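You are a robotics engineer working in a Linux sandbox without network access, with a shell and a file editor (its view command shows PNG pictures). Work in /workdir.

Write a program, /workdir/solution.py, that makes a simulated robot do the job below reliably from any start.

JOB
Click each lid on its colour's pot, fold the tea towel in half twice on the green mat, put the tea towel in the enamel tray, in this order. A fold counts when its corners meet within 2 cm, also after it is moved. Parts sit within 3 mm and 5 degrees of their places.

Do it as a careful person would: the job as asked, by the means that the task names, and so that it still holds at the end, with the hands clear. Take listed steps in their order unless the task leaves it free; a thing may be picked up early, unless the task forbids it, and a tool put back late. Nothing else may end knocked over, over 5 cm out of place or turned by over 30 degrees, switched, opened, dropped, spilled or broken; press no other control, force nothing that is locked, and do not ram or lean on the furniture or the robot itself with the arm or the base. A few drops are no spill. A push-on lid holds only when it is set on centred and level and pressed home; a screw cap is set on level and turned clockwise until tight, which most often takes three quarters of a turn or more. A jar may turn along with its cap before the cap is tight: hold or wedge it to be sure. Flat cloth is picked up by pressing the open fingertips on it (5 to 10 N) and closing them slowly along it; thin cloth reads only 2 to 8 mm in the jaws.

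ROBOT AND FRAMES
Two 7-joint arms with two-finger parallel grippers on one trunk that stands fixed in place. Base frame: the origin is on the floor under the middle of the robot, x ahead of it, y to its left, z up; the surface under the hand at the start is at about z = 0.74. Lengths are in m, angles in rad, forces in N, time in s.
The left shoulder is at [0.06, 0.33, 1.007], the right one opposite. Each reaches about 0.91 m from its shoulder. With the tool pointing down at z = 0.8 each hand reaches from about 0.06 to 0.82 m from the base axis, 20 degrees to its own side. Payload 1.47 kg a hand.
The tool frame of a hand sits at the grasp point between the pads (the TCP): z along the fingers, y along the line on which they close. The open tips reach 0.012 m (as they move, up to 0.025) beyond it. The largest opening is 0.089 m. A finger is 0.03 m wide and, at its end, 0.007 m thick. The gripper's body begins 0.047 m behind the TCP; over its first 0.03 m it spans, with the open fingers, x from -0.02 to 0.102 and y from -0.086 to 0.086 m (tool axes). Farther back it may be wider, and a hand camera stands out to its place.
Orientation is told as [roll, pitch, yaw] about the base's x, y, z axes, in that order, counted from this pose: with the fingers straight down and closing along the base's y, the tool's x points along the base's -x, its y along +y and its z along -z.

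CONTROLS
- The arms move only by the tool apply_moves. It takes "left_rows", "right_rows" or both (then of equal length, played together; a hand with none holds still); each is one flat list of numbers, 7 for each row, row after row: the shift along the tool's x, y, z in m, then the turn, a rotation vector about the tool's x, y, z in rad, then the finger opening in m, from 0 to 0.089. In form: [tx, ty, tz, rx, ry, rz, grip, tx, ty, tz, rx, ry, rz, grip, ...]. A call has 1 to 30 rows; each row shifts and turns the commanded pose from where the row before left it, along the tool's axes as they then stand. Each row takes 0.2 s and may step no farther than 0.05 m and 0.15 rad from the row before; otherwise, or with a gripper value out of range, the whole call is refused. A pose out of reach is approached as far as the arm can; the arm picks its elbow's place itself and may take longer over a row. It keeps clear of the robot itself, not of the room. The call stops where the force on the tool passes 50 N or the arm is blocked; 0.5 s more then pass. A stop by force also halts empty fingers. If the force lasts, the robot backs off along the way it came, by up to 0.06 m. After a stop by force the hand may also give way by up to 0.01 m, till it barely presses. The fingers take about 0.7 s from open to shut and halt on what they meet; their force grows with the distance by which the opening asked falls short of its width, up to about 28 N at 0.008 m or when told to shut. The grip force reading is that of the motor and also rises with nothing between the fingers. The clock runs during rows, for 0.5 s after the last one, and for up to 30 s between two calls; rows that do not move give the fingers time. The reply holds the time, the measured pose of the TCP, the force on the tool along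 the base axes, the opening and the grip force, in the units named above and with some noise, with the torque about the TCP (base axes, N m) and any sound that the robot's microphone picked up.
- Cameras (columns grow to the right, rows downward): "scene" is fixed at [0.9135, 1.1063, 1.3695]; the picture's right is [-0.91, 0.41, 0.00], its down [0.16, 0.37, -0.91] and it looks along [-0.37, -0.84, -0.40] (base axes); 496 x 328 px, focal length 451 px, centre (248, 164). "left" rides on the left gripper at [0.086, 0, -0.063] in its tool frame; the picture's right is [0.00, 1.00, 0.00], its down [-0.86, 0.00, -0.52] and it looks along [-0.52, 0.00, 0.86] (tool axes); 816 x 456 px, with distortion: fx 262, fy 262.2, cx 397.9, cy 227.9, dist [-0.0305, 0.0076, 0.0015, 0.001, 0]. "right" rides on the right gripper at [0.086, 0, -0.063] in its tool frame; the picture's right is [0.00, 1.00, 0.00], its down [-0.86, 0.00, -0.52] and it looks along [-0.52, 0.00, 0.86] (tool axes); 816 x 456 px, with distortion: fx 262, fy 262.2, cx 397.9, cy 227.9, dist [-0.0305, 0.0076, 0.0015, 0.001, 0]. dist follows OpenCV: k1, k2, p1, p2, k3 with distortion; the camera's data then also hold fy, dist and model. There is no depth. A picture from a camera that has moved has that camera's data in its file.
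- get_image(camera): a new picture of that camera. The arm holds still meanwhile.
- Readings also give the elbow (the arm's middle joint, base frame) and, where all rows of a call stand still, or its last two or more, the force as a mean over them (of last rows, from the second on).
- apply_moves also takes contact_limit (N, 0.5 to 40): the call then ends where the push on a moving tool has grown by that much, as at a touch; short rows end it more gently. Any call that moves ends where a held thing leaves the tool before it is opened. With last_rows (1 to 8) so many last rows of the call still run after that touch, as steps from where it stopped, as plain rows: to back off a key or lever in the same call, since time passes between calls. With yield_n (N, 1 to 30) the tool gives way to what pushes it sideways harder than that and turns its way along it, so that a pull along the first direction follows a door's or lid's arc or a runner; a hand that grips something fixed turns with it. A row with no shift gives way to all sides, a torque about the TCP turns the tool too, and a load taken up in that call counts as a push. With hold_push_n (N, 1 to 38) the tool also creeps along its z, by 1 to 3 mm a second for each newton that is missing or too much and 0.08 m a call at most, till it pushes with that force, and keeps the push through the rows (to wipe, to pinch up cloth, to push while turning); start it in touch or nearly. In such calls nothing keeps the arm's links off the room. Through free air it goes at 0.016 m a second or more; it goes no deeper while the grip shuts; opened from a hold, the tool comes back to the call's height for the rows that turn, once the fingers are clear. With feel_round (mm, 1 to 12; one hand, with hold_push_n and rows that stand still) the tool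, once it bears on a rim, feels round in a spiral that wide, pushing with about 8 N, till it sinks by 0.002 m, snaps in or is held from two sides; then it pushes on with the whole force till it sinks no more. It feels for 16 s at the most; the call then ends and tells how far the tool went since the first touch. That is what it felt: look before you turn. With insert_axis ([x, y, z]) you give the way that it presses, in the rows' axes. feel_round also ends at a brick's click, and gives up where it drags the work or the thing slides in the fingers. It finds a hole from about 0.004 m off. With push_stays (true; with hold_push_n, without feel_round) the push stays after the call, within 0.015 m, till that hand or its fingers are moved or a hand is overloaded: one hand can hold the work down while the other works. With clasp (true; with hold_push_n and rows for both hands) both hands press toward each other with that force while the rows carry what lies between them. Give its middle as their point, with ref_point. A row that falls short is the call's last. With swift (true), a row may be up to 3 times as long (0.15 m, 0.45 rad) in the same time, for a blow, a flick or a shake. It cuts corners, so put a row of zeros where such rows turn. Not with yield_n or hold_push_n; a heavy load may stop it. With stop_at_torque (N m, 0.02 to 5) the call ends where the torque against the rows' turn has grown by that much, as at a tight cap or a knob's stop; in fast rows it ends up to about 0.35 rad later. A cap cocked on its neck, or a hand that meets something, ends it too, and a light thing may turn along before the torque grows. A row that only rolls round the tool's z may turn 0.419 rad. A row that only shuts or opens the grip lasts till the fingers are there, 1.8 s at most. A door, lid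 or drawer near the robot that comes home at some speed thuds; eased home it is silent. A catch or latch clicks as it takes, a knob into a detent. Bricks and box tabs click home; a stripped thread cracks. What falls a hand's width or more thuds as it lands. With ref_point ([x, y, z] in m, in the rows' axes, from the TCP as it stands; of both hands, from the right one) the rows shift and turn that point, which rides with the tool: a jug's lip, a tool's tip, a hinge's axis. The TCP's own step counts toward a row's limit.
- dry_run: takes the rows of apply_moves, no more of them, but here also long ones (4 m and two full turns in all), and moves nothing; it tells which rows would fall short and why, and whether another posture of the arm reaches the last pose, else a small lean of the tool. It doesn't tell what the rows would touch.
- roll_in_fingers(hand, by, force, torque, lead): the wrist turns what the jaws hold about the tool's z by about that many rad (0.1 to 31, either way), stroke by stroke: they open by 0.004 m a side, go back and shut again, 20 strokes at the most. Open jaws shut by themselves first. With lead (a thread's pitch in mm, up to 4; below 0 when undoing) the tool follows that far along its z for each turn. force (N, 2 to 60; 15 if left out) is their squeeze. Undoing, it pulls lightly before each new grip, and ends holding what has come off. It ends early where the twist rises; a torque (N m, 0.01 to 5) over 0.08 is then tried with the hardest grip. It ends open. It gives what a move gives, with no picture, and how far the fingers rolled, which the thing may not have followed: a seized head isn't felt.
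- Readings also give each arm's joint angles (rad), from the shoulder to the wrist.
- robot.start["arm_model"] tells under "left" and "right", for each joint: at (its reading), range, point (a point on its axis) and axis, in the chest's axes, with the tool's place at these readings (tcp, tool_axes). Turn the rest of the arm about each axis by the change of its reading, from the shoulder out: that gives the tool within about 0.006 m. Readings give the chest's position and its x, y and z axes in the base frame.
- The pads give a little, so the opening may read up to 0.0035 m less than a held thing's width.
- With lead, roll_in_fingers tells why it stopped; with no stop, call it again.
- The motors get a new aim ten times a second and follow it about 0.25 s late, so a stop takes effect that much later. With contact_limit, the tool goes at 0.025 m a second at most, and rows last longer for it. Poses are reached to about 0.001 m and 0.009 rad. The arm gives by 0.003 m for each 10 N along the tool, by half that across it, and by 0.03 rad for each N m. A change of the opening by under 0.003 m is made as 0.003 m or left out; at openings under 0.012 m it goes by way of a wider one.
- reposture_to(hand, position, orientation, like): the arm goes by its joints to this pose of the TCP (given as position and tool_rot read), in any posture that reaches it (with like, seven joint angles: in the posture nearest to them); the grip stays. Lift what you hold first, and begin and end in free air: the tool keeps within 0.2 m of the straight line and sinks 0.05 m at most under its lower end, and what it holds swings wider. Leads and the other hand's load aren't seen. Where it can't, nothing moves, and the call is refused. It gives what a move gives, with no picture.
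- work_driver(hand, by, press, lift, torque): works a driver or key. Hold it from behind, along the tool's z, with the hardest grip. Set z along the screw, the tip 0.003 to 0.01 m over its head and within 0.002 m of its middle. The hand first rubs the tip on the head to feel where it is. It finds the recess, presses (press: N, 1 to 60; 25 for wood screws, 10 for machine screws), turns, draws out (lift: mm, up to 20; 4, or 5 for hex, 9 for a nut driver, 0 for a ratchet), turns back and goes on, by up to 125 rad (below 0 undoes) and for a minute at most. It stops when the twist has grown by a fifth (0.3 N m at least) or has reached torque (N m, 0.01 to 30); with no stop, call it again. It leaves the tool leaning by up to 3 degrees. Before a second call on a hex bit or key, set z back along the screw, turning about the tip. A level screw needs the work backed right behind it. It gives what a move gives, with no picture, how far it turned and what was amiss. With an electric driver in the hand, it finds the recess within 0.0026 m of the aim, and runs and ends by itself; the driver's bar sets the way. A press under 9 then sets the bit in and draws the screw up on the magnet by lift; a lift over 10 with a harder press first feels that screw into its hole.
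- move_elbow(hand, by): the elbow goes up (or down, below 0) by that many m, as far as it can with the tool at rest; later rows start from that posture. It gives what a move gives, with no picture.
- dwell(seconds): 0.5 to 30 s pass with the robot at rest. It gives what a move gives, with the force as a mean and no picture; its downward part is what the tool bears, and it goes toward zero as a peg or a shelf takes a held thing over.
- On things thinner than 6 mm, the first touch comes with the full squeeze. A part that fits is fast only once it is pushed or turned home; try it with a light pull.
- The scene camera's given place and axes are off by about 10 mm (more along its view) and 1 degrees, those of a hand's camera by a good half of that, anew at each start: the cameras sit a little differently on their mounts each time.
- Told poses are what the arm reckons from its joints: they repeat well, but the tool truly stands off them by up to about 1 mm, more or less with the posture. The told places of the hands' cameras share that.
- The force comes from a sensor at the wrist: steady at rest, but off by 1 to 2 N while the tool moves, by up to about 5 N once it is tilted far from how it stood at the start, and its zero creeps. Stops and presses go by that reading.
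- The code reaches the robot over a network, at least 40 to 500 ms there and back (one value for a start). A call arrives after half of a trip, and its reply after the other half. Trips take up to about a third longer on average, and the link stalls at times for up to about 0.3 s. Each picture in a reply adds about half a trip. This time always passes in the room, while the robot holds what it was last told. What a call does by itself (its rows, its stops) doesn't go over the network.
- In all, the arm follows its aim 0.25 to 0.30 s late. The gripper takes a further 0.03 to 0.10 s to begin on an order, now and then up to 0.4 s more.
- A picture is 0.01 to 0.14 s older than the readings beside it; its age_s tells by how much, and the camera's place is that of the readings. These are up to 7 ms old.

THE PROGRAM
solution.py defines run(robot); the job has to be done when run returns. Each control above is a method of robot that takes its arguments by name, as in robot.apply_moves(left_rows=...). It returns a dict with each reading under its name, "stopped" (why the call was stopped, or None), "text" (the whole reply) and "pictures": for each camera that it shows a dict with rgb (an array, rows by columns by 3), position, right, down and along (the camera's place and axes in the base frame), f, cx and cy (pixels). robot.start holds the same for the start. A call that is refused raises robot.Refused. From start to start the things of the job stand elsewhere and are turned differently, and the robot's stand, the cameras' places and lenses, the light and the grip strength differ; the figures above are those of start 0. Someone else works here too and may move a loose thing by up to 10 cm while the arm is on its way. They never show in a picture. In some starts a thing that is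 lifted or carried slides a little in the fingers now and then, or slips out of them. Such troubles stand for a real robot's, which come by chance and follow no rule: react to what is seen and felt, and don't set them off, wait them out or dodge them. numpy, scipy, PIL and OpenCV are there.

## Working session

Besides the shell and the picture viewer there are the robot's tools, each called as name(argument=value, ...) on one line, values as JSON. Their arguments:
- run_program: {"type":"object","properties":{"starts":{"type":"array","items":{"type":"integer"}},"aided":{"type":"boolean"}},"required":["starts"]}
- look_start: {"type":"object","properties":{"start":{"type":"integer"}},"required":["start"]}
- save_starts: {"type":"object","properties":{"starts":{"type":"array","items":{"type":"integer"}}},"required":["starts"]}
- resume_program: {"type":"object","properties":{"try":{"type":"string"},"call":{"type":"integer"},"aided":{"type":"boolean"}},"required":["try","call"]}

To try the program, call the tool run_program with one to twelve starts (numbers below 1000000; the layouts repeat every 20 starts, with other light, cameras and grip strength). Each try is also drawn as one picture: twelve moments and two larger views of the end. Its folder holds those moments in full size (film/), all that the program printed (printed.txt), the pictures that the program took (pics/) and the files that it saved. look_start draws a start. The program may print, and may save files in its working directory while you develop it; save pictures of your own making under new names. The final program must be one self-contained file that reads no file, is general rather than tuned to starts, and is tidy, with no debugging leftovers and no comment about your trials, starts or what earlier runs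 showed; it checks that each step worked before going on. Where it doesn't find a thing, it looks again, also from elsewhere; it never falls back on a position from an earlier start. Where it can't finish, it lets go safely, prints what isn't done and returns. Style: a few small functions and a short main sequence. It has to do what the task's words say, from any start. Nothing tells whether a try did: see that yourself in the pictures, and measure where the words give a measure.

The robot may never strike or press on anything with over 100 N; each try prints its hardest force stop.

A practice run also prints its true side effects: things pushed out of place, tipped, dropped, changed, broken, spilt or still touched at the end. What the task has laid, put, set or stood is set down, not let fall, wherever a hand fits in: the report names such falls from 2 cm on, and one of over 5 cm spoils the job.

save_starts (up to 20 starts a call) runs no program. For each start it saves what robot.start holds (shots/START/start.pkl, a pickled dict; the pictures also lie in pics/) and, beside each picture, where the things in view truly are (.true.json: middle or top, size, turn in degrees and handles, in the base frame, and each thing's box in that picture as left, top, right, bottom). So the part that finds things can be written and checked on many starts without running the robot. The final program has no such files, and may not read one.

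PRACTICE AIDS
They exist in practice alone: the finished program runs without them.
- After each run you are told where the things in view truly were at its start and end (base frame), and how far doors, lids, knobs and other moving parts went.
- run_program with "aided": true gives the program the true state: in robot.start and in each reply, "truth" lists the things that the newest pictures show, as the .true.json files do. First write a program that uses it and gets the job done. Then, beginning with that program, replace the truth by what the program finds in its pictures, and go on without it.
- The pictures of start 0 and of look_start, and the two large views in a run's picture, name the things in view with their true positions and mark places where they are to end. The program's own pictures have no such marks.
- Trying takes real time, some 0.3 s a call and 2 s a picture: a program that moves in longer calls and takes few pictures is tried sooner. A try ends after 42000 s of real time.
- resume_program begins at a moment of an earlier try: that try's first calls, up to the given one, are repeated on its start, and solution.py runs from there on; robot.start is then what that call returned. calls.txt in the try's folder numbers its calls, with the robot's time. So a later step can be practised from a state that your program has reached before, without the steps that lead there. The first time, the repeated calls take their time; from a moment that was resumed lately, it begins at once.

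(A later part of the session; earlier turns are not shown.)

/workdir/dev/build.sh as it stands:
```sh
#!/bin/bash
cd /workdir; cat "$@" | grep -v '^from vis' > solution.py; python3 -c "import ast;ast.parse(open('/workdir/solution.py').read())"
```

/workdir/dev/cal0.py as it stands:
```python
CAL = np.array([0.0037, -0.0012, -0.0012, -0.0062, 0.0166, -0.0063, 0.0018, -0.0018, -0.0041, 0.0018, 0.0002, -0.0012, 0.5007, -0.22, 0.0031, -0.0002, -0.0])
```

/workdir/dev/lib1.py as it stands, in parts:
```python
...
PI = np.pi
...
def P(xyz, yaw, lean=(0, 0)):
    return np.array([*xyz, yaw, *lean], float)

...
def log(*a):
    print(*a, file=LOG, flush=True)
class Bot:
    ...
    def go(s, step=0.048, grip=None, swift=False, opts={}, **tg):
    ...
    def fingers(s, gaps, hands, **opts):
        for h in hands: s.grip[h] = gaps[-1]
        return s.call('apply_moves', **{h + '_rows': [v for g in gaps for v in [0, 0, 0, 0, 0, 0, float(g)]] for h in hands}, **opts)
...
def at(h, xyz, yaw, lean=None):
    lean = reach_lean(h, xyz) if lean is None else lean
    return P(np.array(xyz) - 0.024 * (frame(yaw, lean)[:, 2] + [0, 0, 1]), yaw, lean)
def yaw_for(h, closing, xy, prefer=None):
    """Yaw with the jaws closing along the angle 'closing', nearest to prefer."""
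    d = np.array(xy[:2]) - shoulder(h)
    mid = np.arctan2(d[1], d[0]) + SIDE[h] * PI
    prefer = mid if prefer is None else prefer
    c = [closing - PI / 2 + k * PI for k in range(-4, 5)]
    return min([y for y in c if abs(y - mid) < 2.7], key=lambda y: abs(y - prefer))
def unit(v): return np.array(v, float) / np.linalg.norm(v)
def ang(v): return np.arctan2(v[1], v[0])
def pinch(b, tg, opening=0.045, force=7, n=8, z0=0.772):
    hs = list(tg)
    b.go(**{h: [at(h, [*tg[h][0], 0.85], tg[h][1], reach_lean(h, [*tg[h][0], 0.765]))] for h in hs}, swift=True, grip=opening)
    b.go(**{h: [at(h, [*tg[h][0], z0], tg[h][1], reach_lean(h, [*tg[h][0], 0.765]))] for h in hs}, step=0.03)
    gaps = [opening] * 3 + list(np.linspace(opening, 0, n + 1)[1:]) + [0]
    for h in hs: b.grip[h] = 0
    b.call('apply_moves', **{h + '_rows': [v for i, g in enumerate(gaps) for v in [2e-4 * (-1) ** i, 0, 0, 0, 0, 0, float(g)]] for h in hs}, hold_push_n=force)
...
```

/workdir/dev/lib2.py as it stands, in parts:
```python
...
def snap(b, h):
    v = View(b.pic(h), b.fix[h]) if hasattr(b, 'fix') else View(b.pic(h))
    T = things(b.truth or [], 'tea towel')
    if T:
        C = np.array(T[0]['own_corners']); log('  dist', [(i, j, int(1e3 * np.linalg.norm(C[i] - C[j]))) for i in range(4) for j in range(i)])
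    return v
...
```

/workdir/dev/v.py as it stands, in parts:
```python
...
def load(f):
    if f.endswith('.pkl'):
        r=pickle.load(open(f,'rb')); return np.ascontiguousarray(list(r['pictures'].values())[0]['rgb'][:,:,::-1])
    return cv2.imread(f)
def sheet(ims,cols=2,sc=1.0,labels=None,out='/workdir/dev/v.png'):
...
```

```bash
cd /workdir; ls runs runs/008_start0 runs/008_start0/pics; cat runs/008_start0/log.txt | cut -c1-260; cat dev/v.py; cat dev/e6.py | sed -n '/^def run/,$p'
```

```text
runs:
002_start0
003_start1
003_start12
003_start14
003_start17
003_start18
003_start4
003_start6
003_start9
004_start0
004_start14
004_start16
004_start3
004_start4
004_start5
005_start0
005_start13
005_start14
005_start17
006_start0
006_start1
006_start14
006_start17
006_start3
006_start9
007_start0
007_start1
007_start14
007_start17
007_start3
007_start9
008_start0

runs/008_start0:
calls.txt
film
film.png
log.txt
pics
printed.txt
shot01_right.pkl
shot02_right.pkl
shot03_scene.pkl
shot04_left.pkl
shot05_right.pkl
shot06_right.pkl
shot07_right.pkl
shot08_left.pkl
shot09_right.pkl
shot10_left.pkl
solution.py

runs/008_start0/pics:
093_right.json
093_right.png
098_right.json
098_right.png
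101_scene.json
101_scene.png
102_left.json
102_left.png
105_right.json
105_right.png
110_right.json
110_right.png
112_right.json
112_right.png
117_left.json
117_left.png
119_right.json
119_right.png
125_left.json
125_left.png
get_image t=133.0 real 2.4 
  towel [[0.477, 0.007, 0.745], [0.477, -0.425, 0.741], [0.473, -0.422, 0.741], [0.356, -0.098, 0.741]] 0.765 0.5
  dist [(1, 0, 432), (2, 0, 429), (2, 1, 5), (3, 0, 160), (3, 1, 348), (3, 2, 344)]
apply_moves t=134.8 real 3.3 r [0.407, -0.212, 0.851, -3.11, -0.0, 0.0] F[-0.2, -0.4, 0.1] gap 0.08 0.1 q[-0.2, -0.2, 0.5, 2.6, 0.1, 0.7, 0.2] 
apply_moves t=136.9 real 7.6 r [0.408, -0.213, 0.772, -3.11, 0.002, 0.002] F[-0.1, -0.5, 0.1] gap 0.08 0.1 q[-0.2, 0.1, 0.5, 2.6, -0.1, 0.4, 0.4] 
apply_moves t=141.9 real 69.4 r [0.41, -0.213, 0.767, -3.115, 0.009, -0.002] F[0.2, -1.8, 6.6] gap 0.0112 27.8 q[-0.2, 0.1, 0.5, 2.6, -0.1, 0.4, 0.4] 
get_image t=141.9 real 5.1 
  towel [[0.492, -0.025, 0.746], [0.478, -0.398, 0.741], [0.475, -0.396, 0.741], [0.365, -0.117, 0.741]] 0.773 0.44
  dist [(1, 0, 373), (2, 0, 371), (2, 1, 3), (3, 0, 156), (3, 1, 302), (3, 2, 299)]
apply_moves t=146.8 real 73.3 l [0.407, 0.071, 0.95, 4.707, 0.001, -0.597] F[0.3, 0.3, 0.2] gap 0.0888 0.1 q[0.2, -0.3, 0.3, 2.5, 0.8, 0.9, 1.4] r [0.406, -0.299, 0.995, -3.14, -0.01, 0.002] F[-0.2, -0.5, -0.6] gap 0.0112 27.1 q[-0.2, -0.4, 0.3, 2.4, 0.1, 1.2,
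get_image t=146.8 real 4.2 
  towel [[0.487, -0.273, 0.773], [0.445, -0.299, 0.784], [0.41, -0.37, 0.741], [0.329, -0.308, 0.794]] 0.989 0.11
get_image t=146.8 real 7.0 
  towel [[0.487, -0.275, 0.773], [0.445, -0.301, 0.784], [0.41, -0.37, 0.741], [0.329, -0.307, 0.793]] 0.989 0.11
  dist [(1, 0, 50), (2, 0, 126), (2, 1, 88), (3, 0, 162), (3, 1, 116), (3, 2, 115)]
apply_moves t=149.4 real 29.2 l [0.399, 0.331, 1.02, 3.149, -0.003, -0.002] F[0.0, 0.0, 0.4] gap 0.0888 0.0 q[0.1, -0.5, -0.1, 2.3, -0.0, 1.3, 0.0] 
apply_moves t=151.7 real 43.0 r [0.407, -0.029, 0.775, -3.14, 0.002, 0.005] F[-0.3, -0.9, 0.5] gap 0.0112 27.6 q[0.1, 0.4, 0.6, 2.3, -0.4, 0.6, 1.0] 
get_image t=151.7 real 6.1 
  towel [[0.474, -0.226, 0.741], [0.48, -0.207, 0.741], [0.361, -0.308, 0.741], [0.322, -0.216, 0.752]] 0.778 0.28
  dist [(1, 0, 19), (2, 0, 139), (2, 1, 156), (3, 0, 152), (3, 1, 158), (3, 2, 100)]
apply_moves t=153.4 real 25.1 r [0.407, -0.029, 0.775, -3.138, 0.002, 0.007] F[-0.2, -0.5, 0.0] gap 0.03 0.1 q[0.1, 0.4, 0.6, 2.3, -0.4, 0.6, 1.0] 
apply_moves t=154.8 real 18.9 r [0.407, -0.029, 0.815, -3.14, 0.002, 0.007] F[-0.2, -0.6, 0.3] gap 0.03 0.1 q[0.1, 0.3, 0.6, 2.3, -0.2, 0.7, 0.9] 
apply_moves t=156.3 real 7.1 l [0.401, 0.28, 1.02, 3.14, 0.002, -0.003] F[0.0, -0.1, 0.5] gap 0.0888 0.0 q[0.1, -0.5, 0.0, 2.3, 0.0, 1.3, 0.1] r [0.391, -0.219, 1.122, -3.142, 0.354, 0.004] F[-0.7, -0.9, -0.1] gap 0.0888 0.0 q[-0.0, -0.7, 0.3, 2.3, 0.1, 1.2, 0
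get_image t=156.3 real 2.0 
  towel [[0.475, -0.226, 0.741], [0.481, -0.207, 0.741], [0.361, -0.308, 0.741], [0.322, -0.216, 0.751]] 0.777 0.28
  dist [(1, 0, 19), (2, 0, 140), (2, 1, 156), (3, 0, 153), (3, 1, 159), (3, 2, 100)]
CARRY area 0.0389 L 0.320 W 0.184 w 0.170 even 0.17 [array([ 0.34504598, -0.29843397]), array([ 0.47080053, -0.0051794 ])]
apply_moves t=158.6 real 7.7 r [0.451, -0.242, 0.969, -4.715, -0.005, -0.107] F[-0.2, -1.2, -0.1] gap 0.0888 0.1 q[-0.6, -0.3, 0.8, 2.2, 0.1, 1.1, 1.7] 
get_image t=158.6 real 2.3 
  towel [[0.475, -0.226, 0.741], [0.481, -0.207, 0.741], [0.361, -0.308, 0.741], [0.322, -0.216, 0.751]] 0.777 0.28
  dist [(1, 0, 19), (2, 0, 140), (2, 1, 156), (3, 0, 153), (3, 1, 159), (3, 2, 100)]
apply_moves t=160.5 real 6.7 l [0.459, -0.031, 0.85, 2.714, -0.003, 0.006] F[0.5, -0.1, 0.5] gap 0.08 0.2 q[0.4, 0.4, 0.3, 1.9, -0.2, 0.9, 0.4] 
apply_moves t=161.9 real 6.2 l [0.458, -0.034, 0.78, 2.712, 0.003, 0.003] F[0.1, 0.0, 0.5] gap 0.08 0.1 q[0.5, 0.5, 0.3, 2.0, -0.2, 0.7, 0.5] 
apply_moves t=171.4 real 168.0 l [0.46, -0.034, 0.767, 2.709, 0.01, -0.002] F[0.0, 1.0, 8.3] gap 0.006 3.0 q[0.5, 0.5, 0.3, 2.0, -0.2, 0.7, 0.5] 
get_image t=171.4 real 6.4 
  towel [[0.478, -0.218, 0.741], [0.485, -0.193, 0.742], [0.363, -0.297, 0.741], [0.326, -0.205, 0.753]] 0.777 0.27
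  dist [(1, 0, 25), (2, 0, 139), (2, 1, 160), (3, 0, 153), (3, 1, 159), (3, 2, 99)]
apply_moves t=174.5 real 37.5 l [0.457, -0.111, 1.036, 3.138, -0.007, -0.003] F[0.1, -0.1, 0.1] gap 0.0032 27.9 q[0.6, 0.4, 0.3, 1.3, -0.1, 1.4, 0.9] 
get_image t=174.5 real 3.1 
  towel [[0.591, -0.151, 0.879], [0.526, -0.123, 0.861], [0.389, -0.207, 0.741], [0.393, -0.063, 0.743]] 1.026 0.13
  dist [(1, 0, 73), (2, 0, 250), (2, 1, 200), (3, 0, 255), (3, 1, 187), (3, 2, 144)]
apply_moves t=179.6 real 89.3 l [0.551, 0.369, 0.787, 3.143, 0.004, 0.002] F[0.3, -0.2, 0.5] gap 0.0032 27.6 q[-0.0, 0.4, -0.0, 2.2, 0.0, 0.6, -0.1] 
apply_moves t=181.9 real 52.6 l [0.551, 0.37, 0.786, 3.143, 0.004, 0.0] F[0.0, 0.0, 0.4] gap 0.03 0.1 q[-0.0, 0.4, -0.0, 2.2, 0.0, 0.6, -0.1] 
apply_moves t=183.2 real 25.4 l [0.55, 0.37, 0.827, 3.143, 0.004, 0.002] F[0.3, -0.3, 0.2] gap 0.0304 0.0 q[-0.0, 0.3, -0.0, 2.1, 0.0, 0.7, -0.1] 
apply_moves t=184.6 real 6.3 l [0.461, 0.27, 0.951, 3.144, 0.352, 0.005] F[-0.3, 0.0, 0.2] gap 0.0888 0.1 q[0.1, -0.4, 0.1, 2.6, -0.0, 0.6, 0.2] 
get_image t=184.6 real 3.2 
  towel [[0.675, 0.245, 0.792], [0.61, 0.215, 0.755], [0.465, 0.083, 0.772], [0.445, 0.119, 0.787]] 0.804 0.31
  dist [(1, 0, 80), (2, 0, 265), (2, 1, 196), (3, 0, 262), (3, 1, 193), (3, 2, 43)]
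import sys, pickle, cv2, numpy as np
def load(f):
    if f.endswith('.pkl'):
        r=pickle.load(open(f,'rb')); return np.ascontiguousarray(list(r['pictures'].values())[0]['rgb'][:,:,::-1])
    return cv2.imread(f)
def sheet(ims,cols=2,sc=1.0,labels=None,out='/workdir/dev/v.png'):
    h=max(i.shape[0] for i in ims); w=max(i.shape[1] for i in ims); o=[]
    for k,i in enumerate(ims):
        c=np.zeros((h,w,3),np.uint8); c[:i.shape[0],:i.shape[1]]=i
        c=cv2.resize(c,None,fx=sc,fy=sc,interpolation=cv2.INTER_AREA if sc<1 else cv2.INTER_CUBIC)
        if labels: cv2.putText(c,labels[k],(4,14),0,0.45,(0,0,255),1,cv2.LINE_AA)
        o.append(c)
    while len(o)%cols: o.append(np.zeros_like(o[0]))
    cv2.imwrite(out,np.vstack([np.hstack(o[i:i+cols]) for i in range(0,len(o),cols)]))
if __name__=='__main__':
    fs=sys.argv[3:]
    sheet([load(f) for f in fs],int(sys.argv[1]),float(sys.argv[2]),[f.replace('runs/','').replace('.pkl','').replace('.png','') for f in fs])
def run(robot):
    b = Bot(robot)
    var = VARS.get(round(robot.start['left_position'][0], 4), 0); log('variant', var)
    b.depth = 0.023
    survey(b, robot)
    xn, yl = b.mat[0] - 0.25, b.mat[1] + 0.32
    xb = np.clip(xn + 0.04, 0.3, 0.51)
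    for n in range(4):
        c, stripes = look(b)
        u, L, W = long_axis(c); ends, w, even = midline(c, u)
        log('ROUND', n, 'area %.4f L %.3f W %.3f w %.3f even %.2f' % (area(c), L, W, w, even))
        if area(c) > 0.115 and w > 0.27 and u[1] > 0.5: break
        if n == 3: return
        spread(b, c, stripes, xb)
        put_down(b)
    log('FOLD 1')
    g = fold_grips(c, u, 0.158); a = ang(g['left'] - g['right']) - PI / 2
    pinch(b, {h: (g[h], yaw_for(h, a, g[h], SIDE[h] * PI + 0.3)) for h in SIDE}, [0.045, 0.03, 0.036][var % 3])
    if not lay(b, 0.15, xb + 0.04, 0.1, 0.005): return
    let_go(b, list(SIDE))
    c, stripes = look(b)
    u, L, W = long_axis(c); ends, w, even = midline(c, np.array([u[1], -u[0]]))
    log('FOLD 2', 'area %.4f L %.3f W %.3f w %.3f even %.2f' % (area(c), L, W, w, even), ends)
    p = (ends[0] + ends[1]) / 2; y0 = yaw_for('right', ang(u), p)
    pinch(b, {'right': (p, y0)}, [0.045, 0.06][var // 3], [7, 10, 5][var % 3], z0=0.776)
    snap(b, 'right')
    y0 += PI / 2 - ang(u); ye = yl - 0.13
    b.go(right=[at('right', [*p, 0.85], y0), at('right', [p[0], ye - 0.27, 1.02], y0)])
    b.pic('scene'); snap(b, 'left')
    b.go(right=[at('right', [p[0], ye - dy, z], y0) for dy, z in [(0.27, 0.99), (0.2, 0.95), (0.03, 0.8), (0, 0.774)]])
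    let_go(b, ['right'])
    c, stripes = look(b)
    u, L, W = long_axis(c); ends, w, even = midline(c, u)
    log('CARRY', 'area %.4f L %.3f W %.3f w %.3f even %.2f' % (area(c), L, W, w, even), ends)
    b.go(right=[over('right', b.mat + [-0.05, -0.15], 0.3, -1.5 * PI, 0.1)], swift=True); snap(b, 'right')
    if var % 2: p, a, o = ends[1] - 0.022 * u, ang(u) + PI / 2, 0.05
    else: p, a, o = ends[1] - 0.02 * u, ang(u), 0.06
    y0 = yaw_for('left', a, p, 1.25 * PI)
    pinch(b, {'left': (p, y0)}, o, 7, z0=0.785)
    snap(b, 'right')
    y0 += PI / 2 - ang(u); t = b.mat + [0.05, 0.49]
    b.go(left=[at('left', [*p, 0.85], y0), at('left', [p[0], p[1] - 0.08, 1.04], y0)])
    snap(b, 'right')
    b.go(left=[at('left', [t[0], t[1] - 0.1, 1.04], y0)] + [at('left', [t[0], t[1] + dy, z], y0) for dy, z in [(-0.1, 0.99), (-0.05, 0.95), (0.08, 0.82), (0.1, 0.787)]])
    let_go(b, ['left'])
    b.go(left=[at('left', [t[0], t[1] + 0.1, 0.9], y0), over('left', t - [0.03, 0], 0.3, PI)], swift=True, grip=0.089); snap(b, 'left')
```

View /workdir/dev/v.png

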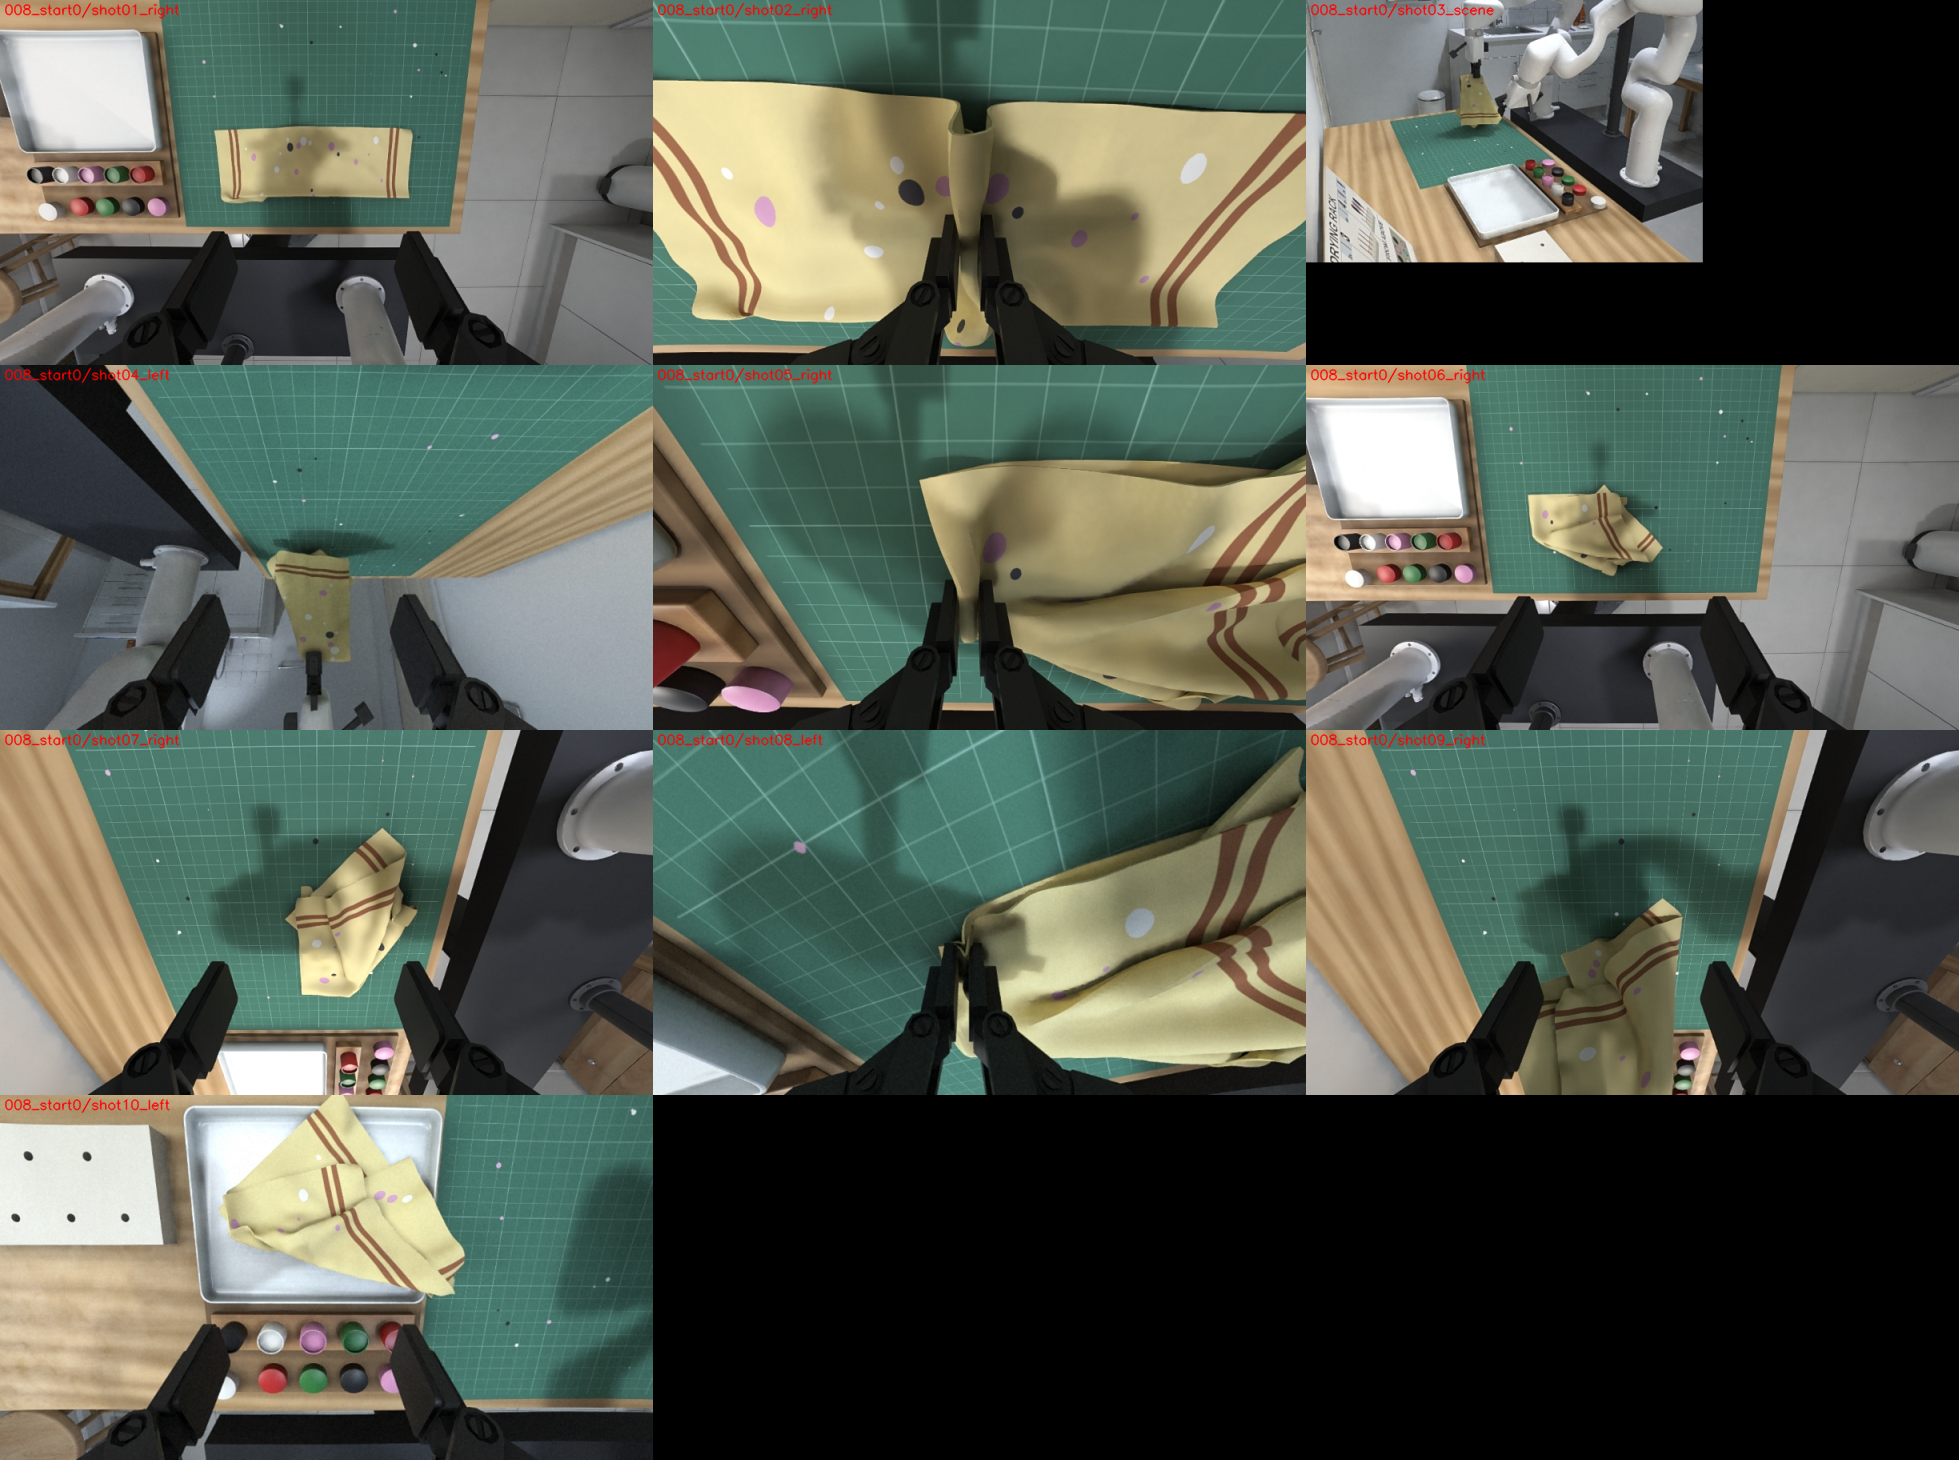

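```bash
cd /workdir; cat > dev/e8.py <<'EOF'
import os, random
def variant(n):
    for k in range(n):
        try:
            os.mkdir('/workdir/dev/lock/%d' % k); return k
        except FileExistsError: pass
        except Exception as e: log('lock', e); break
    return random.randrange(n)
def run(robot):
    b = Bot(robot); b.fix = {'left': CAL[:6], 'right': CAL[6:12]}; b.mat = CAL[12:14]
    var = variant(3); log('variant', var, os.getcwd(), os.uname(), time.time())
    tip = np.array([0.476, -0.424]); d = unit([-1, 1])
    if var == 0: p, a, o = tip + 0.02 * d, ang(d) + PI / 2, 0.078
    if var == 1: p, a, o = tip + 0.024 * d, ang(d), 0.055
    if var == 2: p, a, o = tip + [-0.022, 0.022], 0, 0.055
    y0 = yaw_for('right', a, p, -PI)
    b.go(left=[P([0.45, -0.15, 0.86], 1.5 * PI, (0, -0.7))], swift=True)
    pinch(b, {'right': (p, y0)}, o, 7, n=10, z0=0.765 if o > 0.07 else 0.77)
    b.fingers([0, 0], ['right'])
    snap(b, 'right')
    b.go(right=[at('right', [*(p + 0.02 * d), 0.87], y0)])
    snap(b, 'right'); snap(b, 'left')
    b.go(right=[at('right', [*(p + [0, 0.1]), 0.97], y0)])
    snap(b, 'right'); snap(b, 'left')
EOF
rm -rf dev/lock; mkdir dev/lock; dev/build.sh dev/lib1.py dev/vis.py dev/vis2.py dev/vis3.py dev/lib2.py dev/cal0.py dev/e8.py
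```

```text
(no output)
```

resume_program(try="007_start0", call=71, aided=true)

```text
start 0: the program ran to its end; ended at 152 s after 12 calls; force stops 0; side effects: paint towel is still touched; picture: runs/009_start0/film.png
truly, at the start (base frame, m): pot lid middle [0.307, 0.209, 0.757], turned -90.0 degrees; pot lid middle [0.296, 0.409, 0.757], turned -54.0 degrees; pot lid middle [0.307, 0.147, 0.757], turned -90.0 degrees; pot lid middle [0.307, 0.27, 0.757], turned -90.0 degrees; pot lid middle [0.307, 0.332, 0.757], turned -90.0 degrees; tea towel middle [0.379, -0.346, 0.761], its own corners [[0.412, -0.306, 0.741], [0.424, -0.482, 0.745], [0.39, -0.353, 0.796], [0.312, -0.227, 0.741]], 25% lying open; green mat top [0.5, -0.22, 0.74], turned 90.0 degrees; enamel tray top [0.55, 0.27, 0.753], turned -90.0 degrees; finger paint set middle [0.385, 0.27, 0.769], turned -90.0 degrees; finger paint board middle [0.475, 0.27, 0.744], turned -90.0 degrees; enamel tray middle [0.55, 0.27, 0.761], turned -90.0 degrees
truly, at the end (base frame, m): pot lid middle [0.307, 0.209, 0.757], turned -90.0 degrees; pot lid middle [0.296, 0.409, 0.757], turned -54.0 degrees; pot lid middle [0.307, 0.147, 0.757], turned -90.0 degrees; pot lid middle [0.307, 0.27, 0.757], turned -90.0 degrees; pot lid middle [0.307, 0.332, 0.757], turned -90.0 degrees; tea towel middle [0.41, -0.207, 0.82], its own corners [[0.509, -0.044, 0.746], [0.47, -0.319, 0.966], [0.477, -0.322, 0.944], [0.363, -0.129, 0.741]], 34% lying open; green mat top [0.5, -0.22, 0.74], turned 90.0 degrees; enamel tray top [0.55, 0.27, 0.753], turned -90.0 degrees; finger paint set middle [0.385, 0.27, 0.769], turned -90.0 degrees; finger paint board middle [0.475, 0.27, 0.744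], turned -90.0 degrees; enamel tray middle [0.55, 0.27, 0.761], turned -90.0 degrees
```

```bash
cd /workdir; ls dev/lock; cat runs/009*/log.txt | cut -c1-240
```

```text
0
variant 0 /workdir/runs/009_start0 posix.uname_result(sysname='Linux', nodename='vm', release='7.3.0-fc-v793', version='#1 SMP PREEMPT_DYNAMIC Tue Jan  1 00:00:00 UTC 1980', machine='x86_64') 1798696756.9503284
apply_moves t=135.7 real 17.9 l [0.45, -0.149, 0.86, 4.712, 0.005, -0.702] F[0.3, 0.2, 0.3] gap 0.0888 0.0 q[0.4, 0.4, 0.5, 2.0, 0.9, 0.4, 1.5] 
apply_moves t=137.2 real 11.4 r [0.461, -0.411, 0.85, -3.93, -0.001, 0.004] F[-0.6, -1.0, -0.7] gap 0.078 0.1 q[-0.5, -0.0, 0.3, 2.4, 0.0, 0.7, 0.6] 
apply_moves t=139.3 real 23.6 r [0.463, -0.408, 0.767, -3.927, 0.002, -0.001] F[-0.2, -0.5, 0.0] gap 0.078 0.1 q[-0.5, 0.2, 0.3, 2.5, -0.1, 0.5, 0.7] 
apply_moves t=145.1 real 123.7 r [0.465, -0.409, 0.766, -3.929, 0.004, -0.006] F[-1.2, -0.6, 6.3] gap 0.006 21.7 q[-0.5, 0.2, 0.3, 2.5, -0.1, 0.5, 0.7] 
apply_moves t=146.2 real 31.3 r [0.465, -0.409, 0.767, -3.929, 0.004, -0.006] F[-1.1, -0.6, 5.9] gap 0.006 22.0 q[-0.5, 0.2, 0.3, 2.5, -0.1, 0.5, 0.7] 
get_image t=146.2 real 8.0 
  towel [[0.504, -0.023, 0.745], [0.472, -0.419, 0.764], [0.477, -0.416, 0.74], [0.361, -0.11, 0.741]] 0.775 0.46
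  dist [(1, 0, 397), (2, 0, 393), (2, 1, 24), (3, 0, 167), (3, 1, 329), (3, 2, 327)]
apply_moves t=148.7 real 53.5 r [0.446, -0.396, 0.866, -3.929, 0.0, 0.006] F[-0.4, -0.5, -0.3] gap 0.0043 17.5 q[-0.5, -0.1, 0.3, 2.5, 0.1, 0.8, 0.6] 
get_image t=148.7 real 5.9 
  towel [[0.509, -0.045, 0.745], [0.454, -0.406, 0.862], [0.461, -0.409, 0.839], [0.364, -0.127, 0.741]] 0.874 0.41
  dist [(1, 0, 383), (2, 0, 378), (2, 1, 24), (3, 0, 166), (3, 1, 317), (3, 2, 313)]
get_image t=148.7 real 8.8 
  towel [[0.509, -0.045, 0.745], [0.454, -0.406, 0.862], [0.461, -0.409, 0.839], [0.364, -0.127, 0.741]] 0.874 0.41
  dist [(1, 0, 383), (2, 0, 378), (2, 1, 24), (3, 0, 166), (3, 1, 317), (3, 2, 313)]
apply_moves t=150.8 real 34.2 r [0.461, -0.31, 0.97, -3.922, 0.0, -0.003] F[-0.1, -0.4, -0.4] gap 0.0043 17.9 q[-0.4, -0.2, 0.4, 2.3, 0.1, 1.1, 0.7] 
get_image t=150.8 real 7.0 
  towel [[0.509, -0.044, 0.745], [0.47, -0.319, 0.967], [0.477, -0.322, 0.944], [0.363, -0.129, 0.741]] 0.978 0.34
  dist [(1, 0, 355), (2, 0, 343), (2, 1, 24), (3, 0, 168), (3, 1, 314), (3, 2, 302)]
get_image t=150.8 real 9.4 
  towel [[0.509, -0.044, 0.746], [0.47, -0.319, 0.967], [0.477, -0.322, 0.944], [0.363, -0.129, 0.741]] 0.978 0.34
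  dist [(1, 0, 354), (2, 0, 342), (2, 1, 24), (3, 0, 169), (3, 1, 314), (3, 2, 302)]
```

resume_program(try="007_start0", call=71, aided=true)

```text
start 0: the program ran to its end; ended at 150 s after 12 calls; force stops 0; side effects: paint towel is still touched; picture: runs/010_start0/film.png
truly, at the start (base frame, m): pot lid middle [0.307, 0.209, 0.757], turned -90.0 degrees; pot lid middle [0.296, 0.409, 0.757], turned -54.0 degrees; pot lid middle [0.307, 0.147, 0.757], turned -90.0 degrees; pot lid middle [0.307, 0.27, 0.757], turned -90.0 degrees; pot lid middle [0.307, 0.332, 0.757], turned -90.0 degrees; tea towel middle [0.379, -0.346, 0.761], its own corners [[0.412, -0.306, 0.741], [0.424, -0.482, 0.745], [0.39, -0.353, 0.796], [0.312, -0.227, 0.741]], 25% lying open; green mat top [0.5, -0.22, 0.74], turned 90.0 degrees; enamel tray top [0.55, 0.27, 0.753], turned -90.0 degrees; finger paint set middle [0.385, 0.27, 0.769], turned -90.0 degrees; finger paint board middle [0.475, 0.27, 0.744], turned -90.0 degrees; enamel tray middle [0.55, 0.27, 0.761], turned -90.0 degrees
truly, at the end (base frame, m): pot lid middle [0.307, 0.209, 0.757], turned -90.0 degrees; pot lid middle [0.296, 0.409, 0.757], turned -54.0 degrees; pot lid middle [0.307, 0.147, 0.757], turned -90.0 degrees; pot lid middle [0.307, 0.27, 0.757], turned -90.0 degrees; pot lid middle [0.307, 0.332, 0.757], turned -90.0 degrees; tea towel middle [0.427, -0.216, 0.806], its own corners [[0.465, -0.011, 0.746], [0.461, -0.306, 0.945], [0.459, -0.307, 0.947], [0.372, -0.14, 0.741]], 34% lying open; green mat top [0.5, -0.22, 0.74], turned 90.0 degrees; enamel tray top [0.55, 0.27, 0.753], turned -90.0 degrees; finger paint set middle [0.385, 0.27, 0.769], turned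 -90.0 degrees; finger paint board middle [0.475, 0.27, 0.744], turned -90.0 degrees; enamel tray middle [0.55, 0.27, 0.761], turned -90.0 degrees
```

resume_program(try="007_start0", call=71, aided=true)

```text
start 0: the program ran to its end; ended at 155 s after 12 calls; force stops 0; side effects: paint towel is still touched; picture: runs/011_start0/film.png
truly, at the start (base frame, m): pot lid middle [0.307, 0.209, 0.757], turned -90.0 degrees; pot lid middle [0.296, 0.409, 0.757], turned -54.0 degrees; pot lid middle [0.307, 0.147, 0.757], turned -90.0 degrees; pot lid middle [0.307, 0.27, 0.757], turned -90.0 degrees; pot lid middle [0.307, 0.332, 0.757], turned -90.0 degrees; tea towel middle [0.379, -0.346, 0.761], its own corners [[0.412, -0.306, 0.741], [0.424, -0.482, 0.745], [0.39, -0.353, 0.796], [0.312, -0.227, 0.741]], 25% lying open; green mat top [0.5, -0.22, 0.74], turned 90.0 degrees; enamel tray top [0.55, 0.27, 0.753], turned -90.0 degrees; finger paint set middle [0.385, 0.27, 0.769], turned -90.0 degrees; finger paint board middle [0.475, 0.27, 0.744], turned -90.0 degrees; enamel tray middle [0.55, 0.27, 0.761], turned -90.0 degrees
truly, at the end (base frame, m): pot lid middle [0.307, 0.209, 0.757], turned -90.0 degrees; pot lid middle [0.296, 0.409, 0.757], turned -54.0 degrees; pot lid middle [0.307, 0.147, 0.757], turned -90.0 degrees; pot lid middle [0.307, 0.27, 0.757], turned -90.0 degrees; pot lid middle [0.307, 0.332, 0.757], turned -90.0 degrees; tea towel middle [0.414, -0.196, 0.815], its own corners [[0.48, -0.013, 0.746], [0.455, -0.319, 0.958], [0.455, -0.321, 0.944], [0.362, -0.119, 0.741]], 33% lying open; green mat top [0.5, -0.22, 0.74], turned 90.0 degrees; enamel tray top [0.55, 0.27, 0.753], turned -90.0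 degrees; finger paint set middle [0.385, 0.27, 0.769], turned -90.0 degrees; finger paint board middle [0.475, 0.27, 0.744], turned -90.0 degrees; enamel tray middle [0.55, 0.27, 0.761], turned -90.0 degrees
```

```bash
cd /workdir; ls dev/lock; cat runs/01[01]*/log.txt | cut -c1-200 | grep -v get_image; python3 dev/v.py 3 0.75 runs/009*/shot0[135]* runs/010*/shot0[135]* runs/011*/shot0[135]*
```

```text
0
1
2
variant 1 /workdir/runs/010_start0 posix.uname_result(sysname='Linux', nodename='vm', release='7.3.0-fc-v793', version='#1 SMP PREEMPT_DYNAMIC Tue Jan  1 00:00:00 UTC 1980', machine='x86_64') 17986972
apply_moves t=135.7 real 14.2 l [0.45, -0.149, 0.86, 4.712, 0.005, -0.702] F[0.3, 0.2, 0.3] gap 0.0888 0.0 q[0.4, 0.4, 0.5, 2.0, 0.9, 0.4, 1.5] 
apply_moves t=137.8 real 8.4 r [0.46, -0.406, 0.851, -2.36, 0.003, -0.0] F[-0.1, -0.6, 0.2] gap 0.0548 0.1 q[-0.1, -0.0, -0.1, 2.4, -0.0, 0.7, -1.0] 
apply_moves t=140.0 real 17.7 r [0.458, -0.408, 0.769, -2.36, 0.003, -0.0] F[-0.5, -0.4, 0.0] gap 0.0548 0.1 q[-0.1, 0.2, -0.1, 2.5, 0.0, 0.5, -1.0] 
apply_moves t=143.9 real 87.4 r [0.46, -0.408, 0.767, -2.356, 0.003, 0.001] F[-0.8, 0.6, 6.0] gap 0.0029 28.2 q[-0.1, 0.2, -0.1, 2.5, 0.0, 0.5, -1.0] 
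apply_moves t=145.1 real 31.9 r [0.46, -0.408, 0.767, -2.356, 0.003, 0.001] F[-1.0, 0.6, 6.3] gap 0.0029 27.8 q[-0.1, 0.2, -0.1, 2.5, 0.0, 0.5, -1.0] 
  towel [[0.475, -0.009, 0.745], [0.461, -0.407, 0.741], [0.459, -0.408, 0.744], [0.362, -0.119, 0.741]] 0.767 0.49
  dist [(1, 0, 398), (2, 0, 399), (2, 1, 3), (3, 0, 157), (3, 1, 304), (3, 2, 304)]
apply_moves t=146.8 real 35.1 r [0.443, -0.393, 0.866, -2.356, -0.0, 0.0] F[-0.1, -0.6, -0.4] gap 0.0029 28.0 q[-0.1, -0.1, -0.1, 2.5, -0.0, 0.8, -0.9] 
  towel [[0.475, -0.017, 0.745], [0.445, -0.392, 0.841], [0.443, -0.393, 0.844], [0.365, -0.13, 0.741]] 0.867 0.44
  dist [(1, 0, 388), (2, 0, 390), (2, 1, 3), (3, 0, 157), (3, 1, 291), (3, 2, 293)]
  towel [[0.475, -0.017, 0.745], [0.445, -0.392, 0.841], [0.443, -0.393, 0.844], [0.365, -0.13, 0.741]] 0.867 0.44
  dist [(1, 0, 388), (2, 0, 390), (2, 1, 3), (3, 0, 157), (3, 1, 291), (3, 2, 293)]
apply_moves t=149.1 real 33.6 r [0.46, -0.307, 0.971, -2.356, -0.004, 0.001] F[-0.3, -0.6, -0.4] gap 0.0029 27.9 q[-0.0, -0.2, 0.1, 2.3, 0.0, 1.1, -0.7] 
  towel [[0.465, -0.011, 0.746], [0.461, -0.306, 0.945], [0.459, -0.307, 0.947], [0.372, -0.14, 0.741]] 0.97 0.34
  dist [(1, 0, 355), (2, 0, 357), (2, 1, 3), (3, 0, 159), (3, 1, 277), (3, 2, 279)]
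  towel [[0.465, -0.011, 0.746], [0.461, -0.306, 0.945], [0.459, -0.307, 0.947], [0.372, -0.14, 0.741]] 0.97 0.34
  dist [(1, 0, 355), (2, 0, 357), (2, 1, 3), (3, 0, 159), (3, 1, 277), (3, 2, 279)]
variant 2 /workdir/runs/011_start0 posix.uname_result(sysname='Linux', nodename='vm', release='7.3.0-fc-v793', version='#1 SMP PREEMPT_DYNAMIC Tue Jan  1 00:00:00 UTC 1980', machine='x86_64') 17986976
apply_moves t=135.7 real 12.1 l [0.45, -0.149, 0.86, 4.712, 0.005, -0.702] F[0.3, 0.2, 0.3] gap 0.0888 0.0 q[0.4, 0.4, 0.5, 2.0, 0.9, 0.4, 1.5] 
apply_moves t=137.5 real 7.6 r [0.455, -0.402, 0.851, -4.714, -0.002, 0.003] F[0.1, -0.2, 0.5] gap 0.0548 0.2 q[-0.7, -0.0, 0.5, 2.5, 0.0, 0.7, 1.4] 
apply_moves t=139.0 real 14.3 r [0.454, -0.402, 0.769, -4.712, 0.002, -0.002] F[-0.2, -0.6, 0.2] gap 0.0548 0.1 q[-0.7, 0.2, 0.5, 2.5, -0.2, 0.5, 1.5] 
apply_moves t=147.5 real 180.6 r [0.456, -0.403, 0.768, -4.716, 0.011, -0.003] F[-0.7, -0.7, 8.1] gap 0.0072 10.0 q[-0.7, 0.2, 0.4, 2.5, -0.2, 0.5, 1.5] 
apply_moves t=148.7 real 28.1 r [0.456, -0.403, 0.768, -4.716, 0.011, -0.003] F[-0.4, -0.7, 8.0] gap 0.0072 9.6 q[-0.7, 0.2, 0.4, 2.5, -0.2, 0.5, 1.5] 
  towel [[0.475, 0.004, 0.745], [0.456, -0.422, 0.756], [0.459, -0.422, 0.742], [0.359, -0.104, 0.741]] 0.77 0.47
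  dist [(1, 0, 426), (2, 0, 426), (2, 1, 14), (3, 0, 158), (3, 1, 332), (3, 2, 333)]
apply_moves t=150.9 real 42.0 r [0.439, -0.387, 0.867, -4.711, -0.004, 0.002] F[0.0, -0.5, -0.2] gap 0.0036 28.0 q[-0.7, -0.2, 0.5, 2.5, 0.1, 0.8, 1.3] 
  towel [[0.481, -0.013, 0.745], [0.44, -0.404, 0.855], [0.44, -0.407, 0.841], [0.361, -0.117, 0.741]] 0.87 0.41
  dist [(1, 0, 408), (2, 0, 407), (2, 1, 14), (3, 0, 158), (3, 1, 318), (3, 2, 316)]
  towel [[0.481, -0.013, 0.745], [0.439, -0.404, 0.855], [0.44, -0.407, 0.841], [0.361, -0.117, 0.741]] 0.87 0.41
  dist [(1, 0, 408), (2, 0, 407), (2, 1, 14), (3, 0, 158), (3, 1, 318), (3, 2, 316)]
apply_moves t=153.7 real 39.1 r [0.454, -0.302, 0.97, -4.711, -0.004, 0.002] F[-0.2, -0.3, -0.2] gap 0.0036 28.0 q[-0.5, -0.3, 0.6, 2.3, 0.2, 1.1, 1.5] 
  towel [[0.48, -0.013, 0.746], [0.455, -0.319, 0.958], [0.455, -0.321, 0.944], [0.362, -0.119, 0.741]] 0.973 0.33
  dist [(1, 0, 373), (2, 0, 367), (2, 1, 14), (3, 0, 158), (3, 1, 309), (3, 2, 301)]
  towel [[0.48, -0.013, 0.746], [0.455, -0.319, 0.958], [0.455, -0.321, 0.944], [0.362, -0.119, 0.741]] 0.973 0.33
  dist [(1, 0, 373), (2, 0, 367), (2, 1, 14), (3, 0, 158), (3, 1, 309), (3, 2, 301)]
```

View /workdir/dev/v.png

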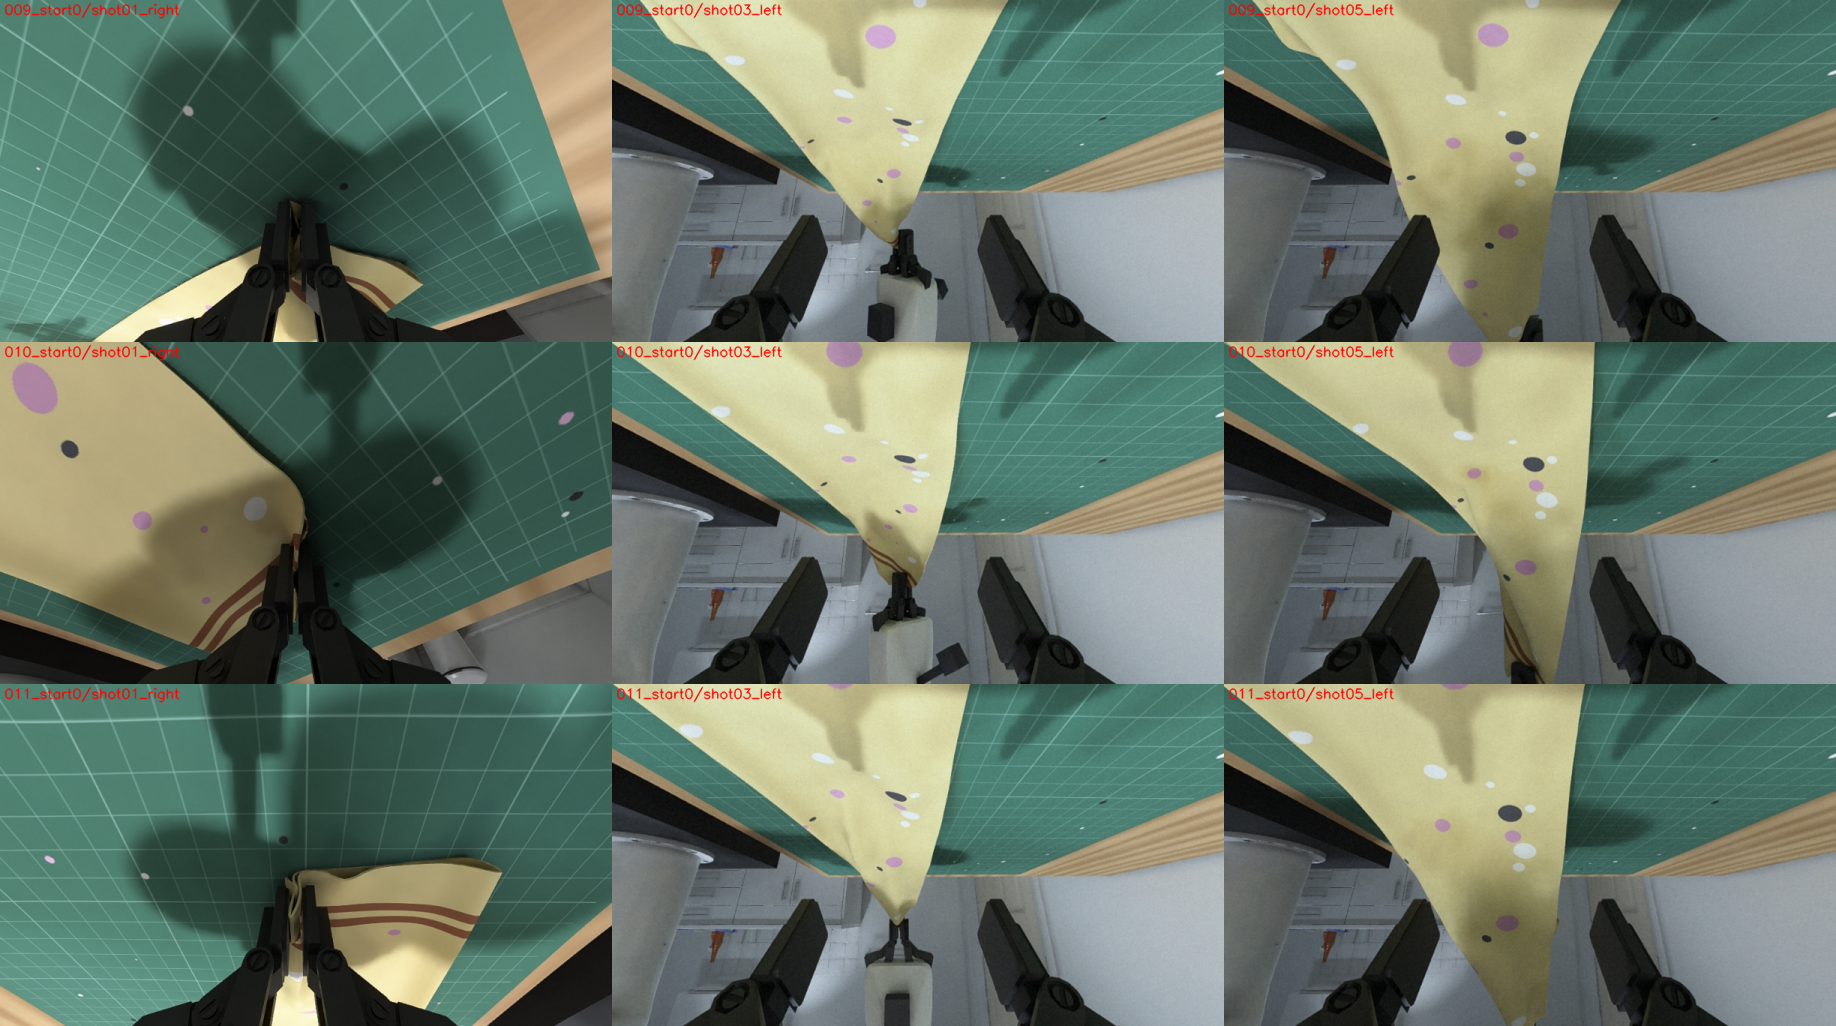

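```bash
cd /workdir; python3 - <<'EOF'
import sys; sys.path.insert(0,'dev')
from v import *
a=load('runs/008_start0/shot03_scene.pkl')[20:180,140:300]
b=load('runs/008_start0/shot04_left.pkl')[200:420,290:510]
c=load('runs/008_start0/shot02_right.pkl')[100:456,220:576]
d=load('runs/011_start0/shot01_right.pkl')[180:400,290:510]
e=load('runs/010_start0/shot01_right.pkl')[180:400,290:510]
f=load('runs/009_start0/shot01_right.pkl')[220:440,290:510]
sheet([cv2.resize(i,(560,560),interpolation=cv2.INTER_CUBIC) for i in (a,b,c,d,e,f)],3)
EOF
```

```text
(no output)
```

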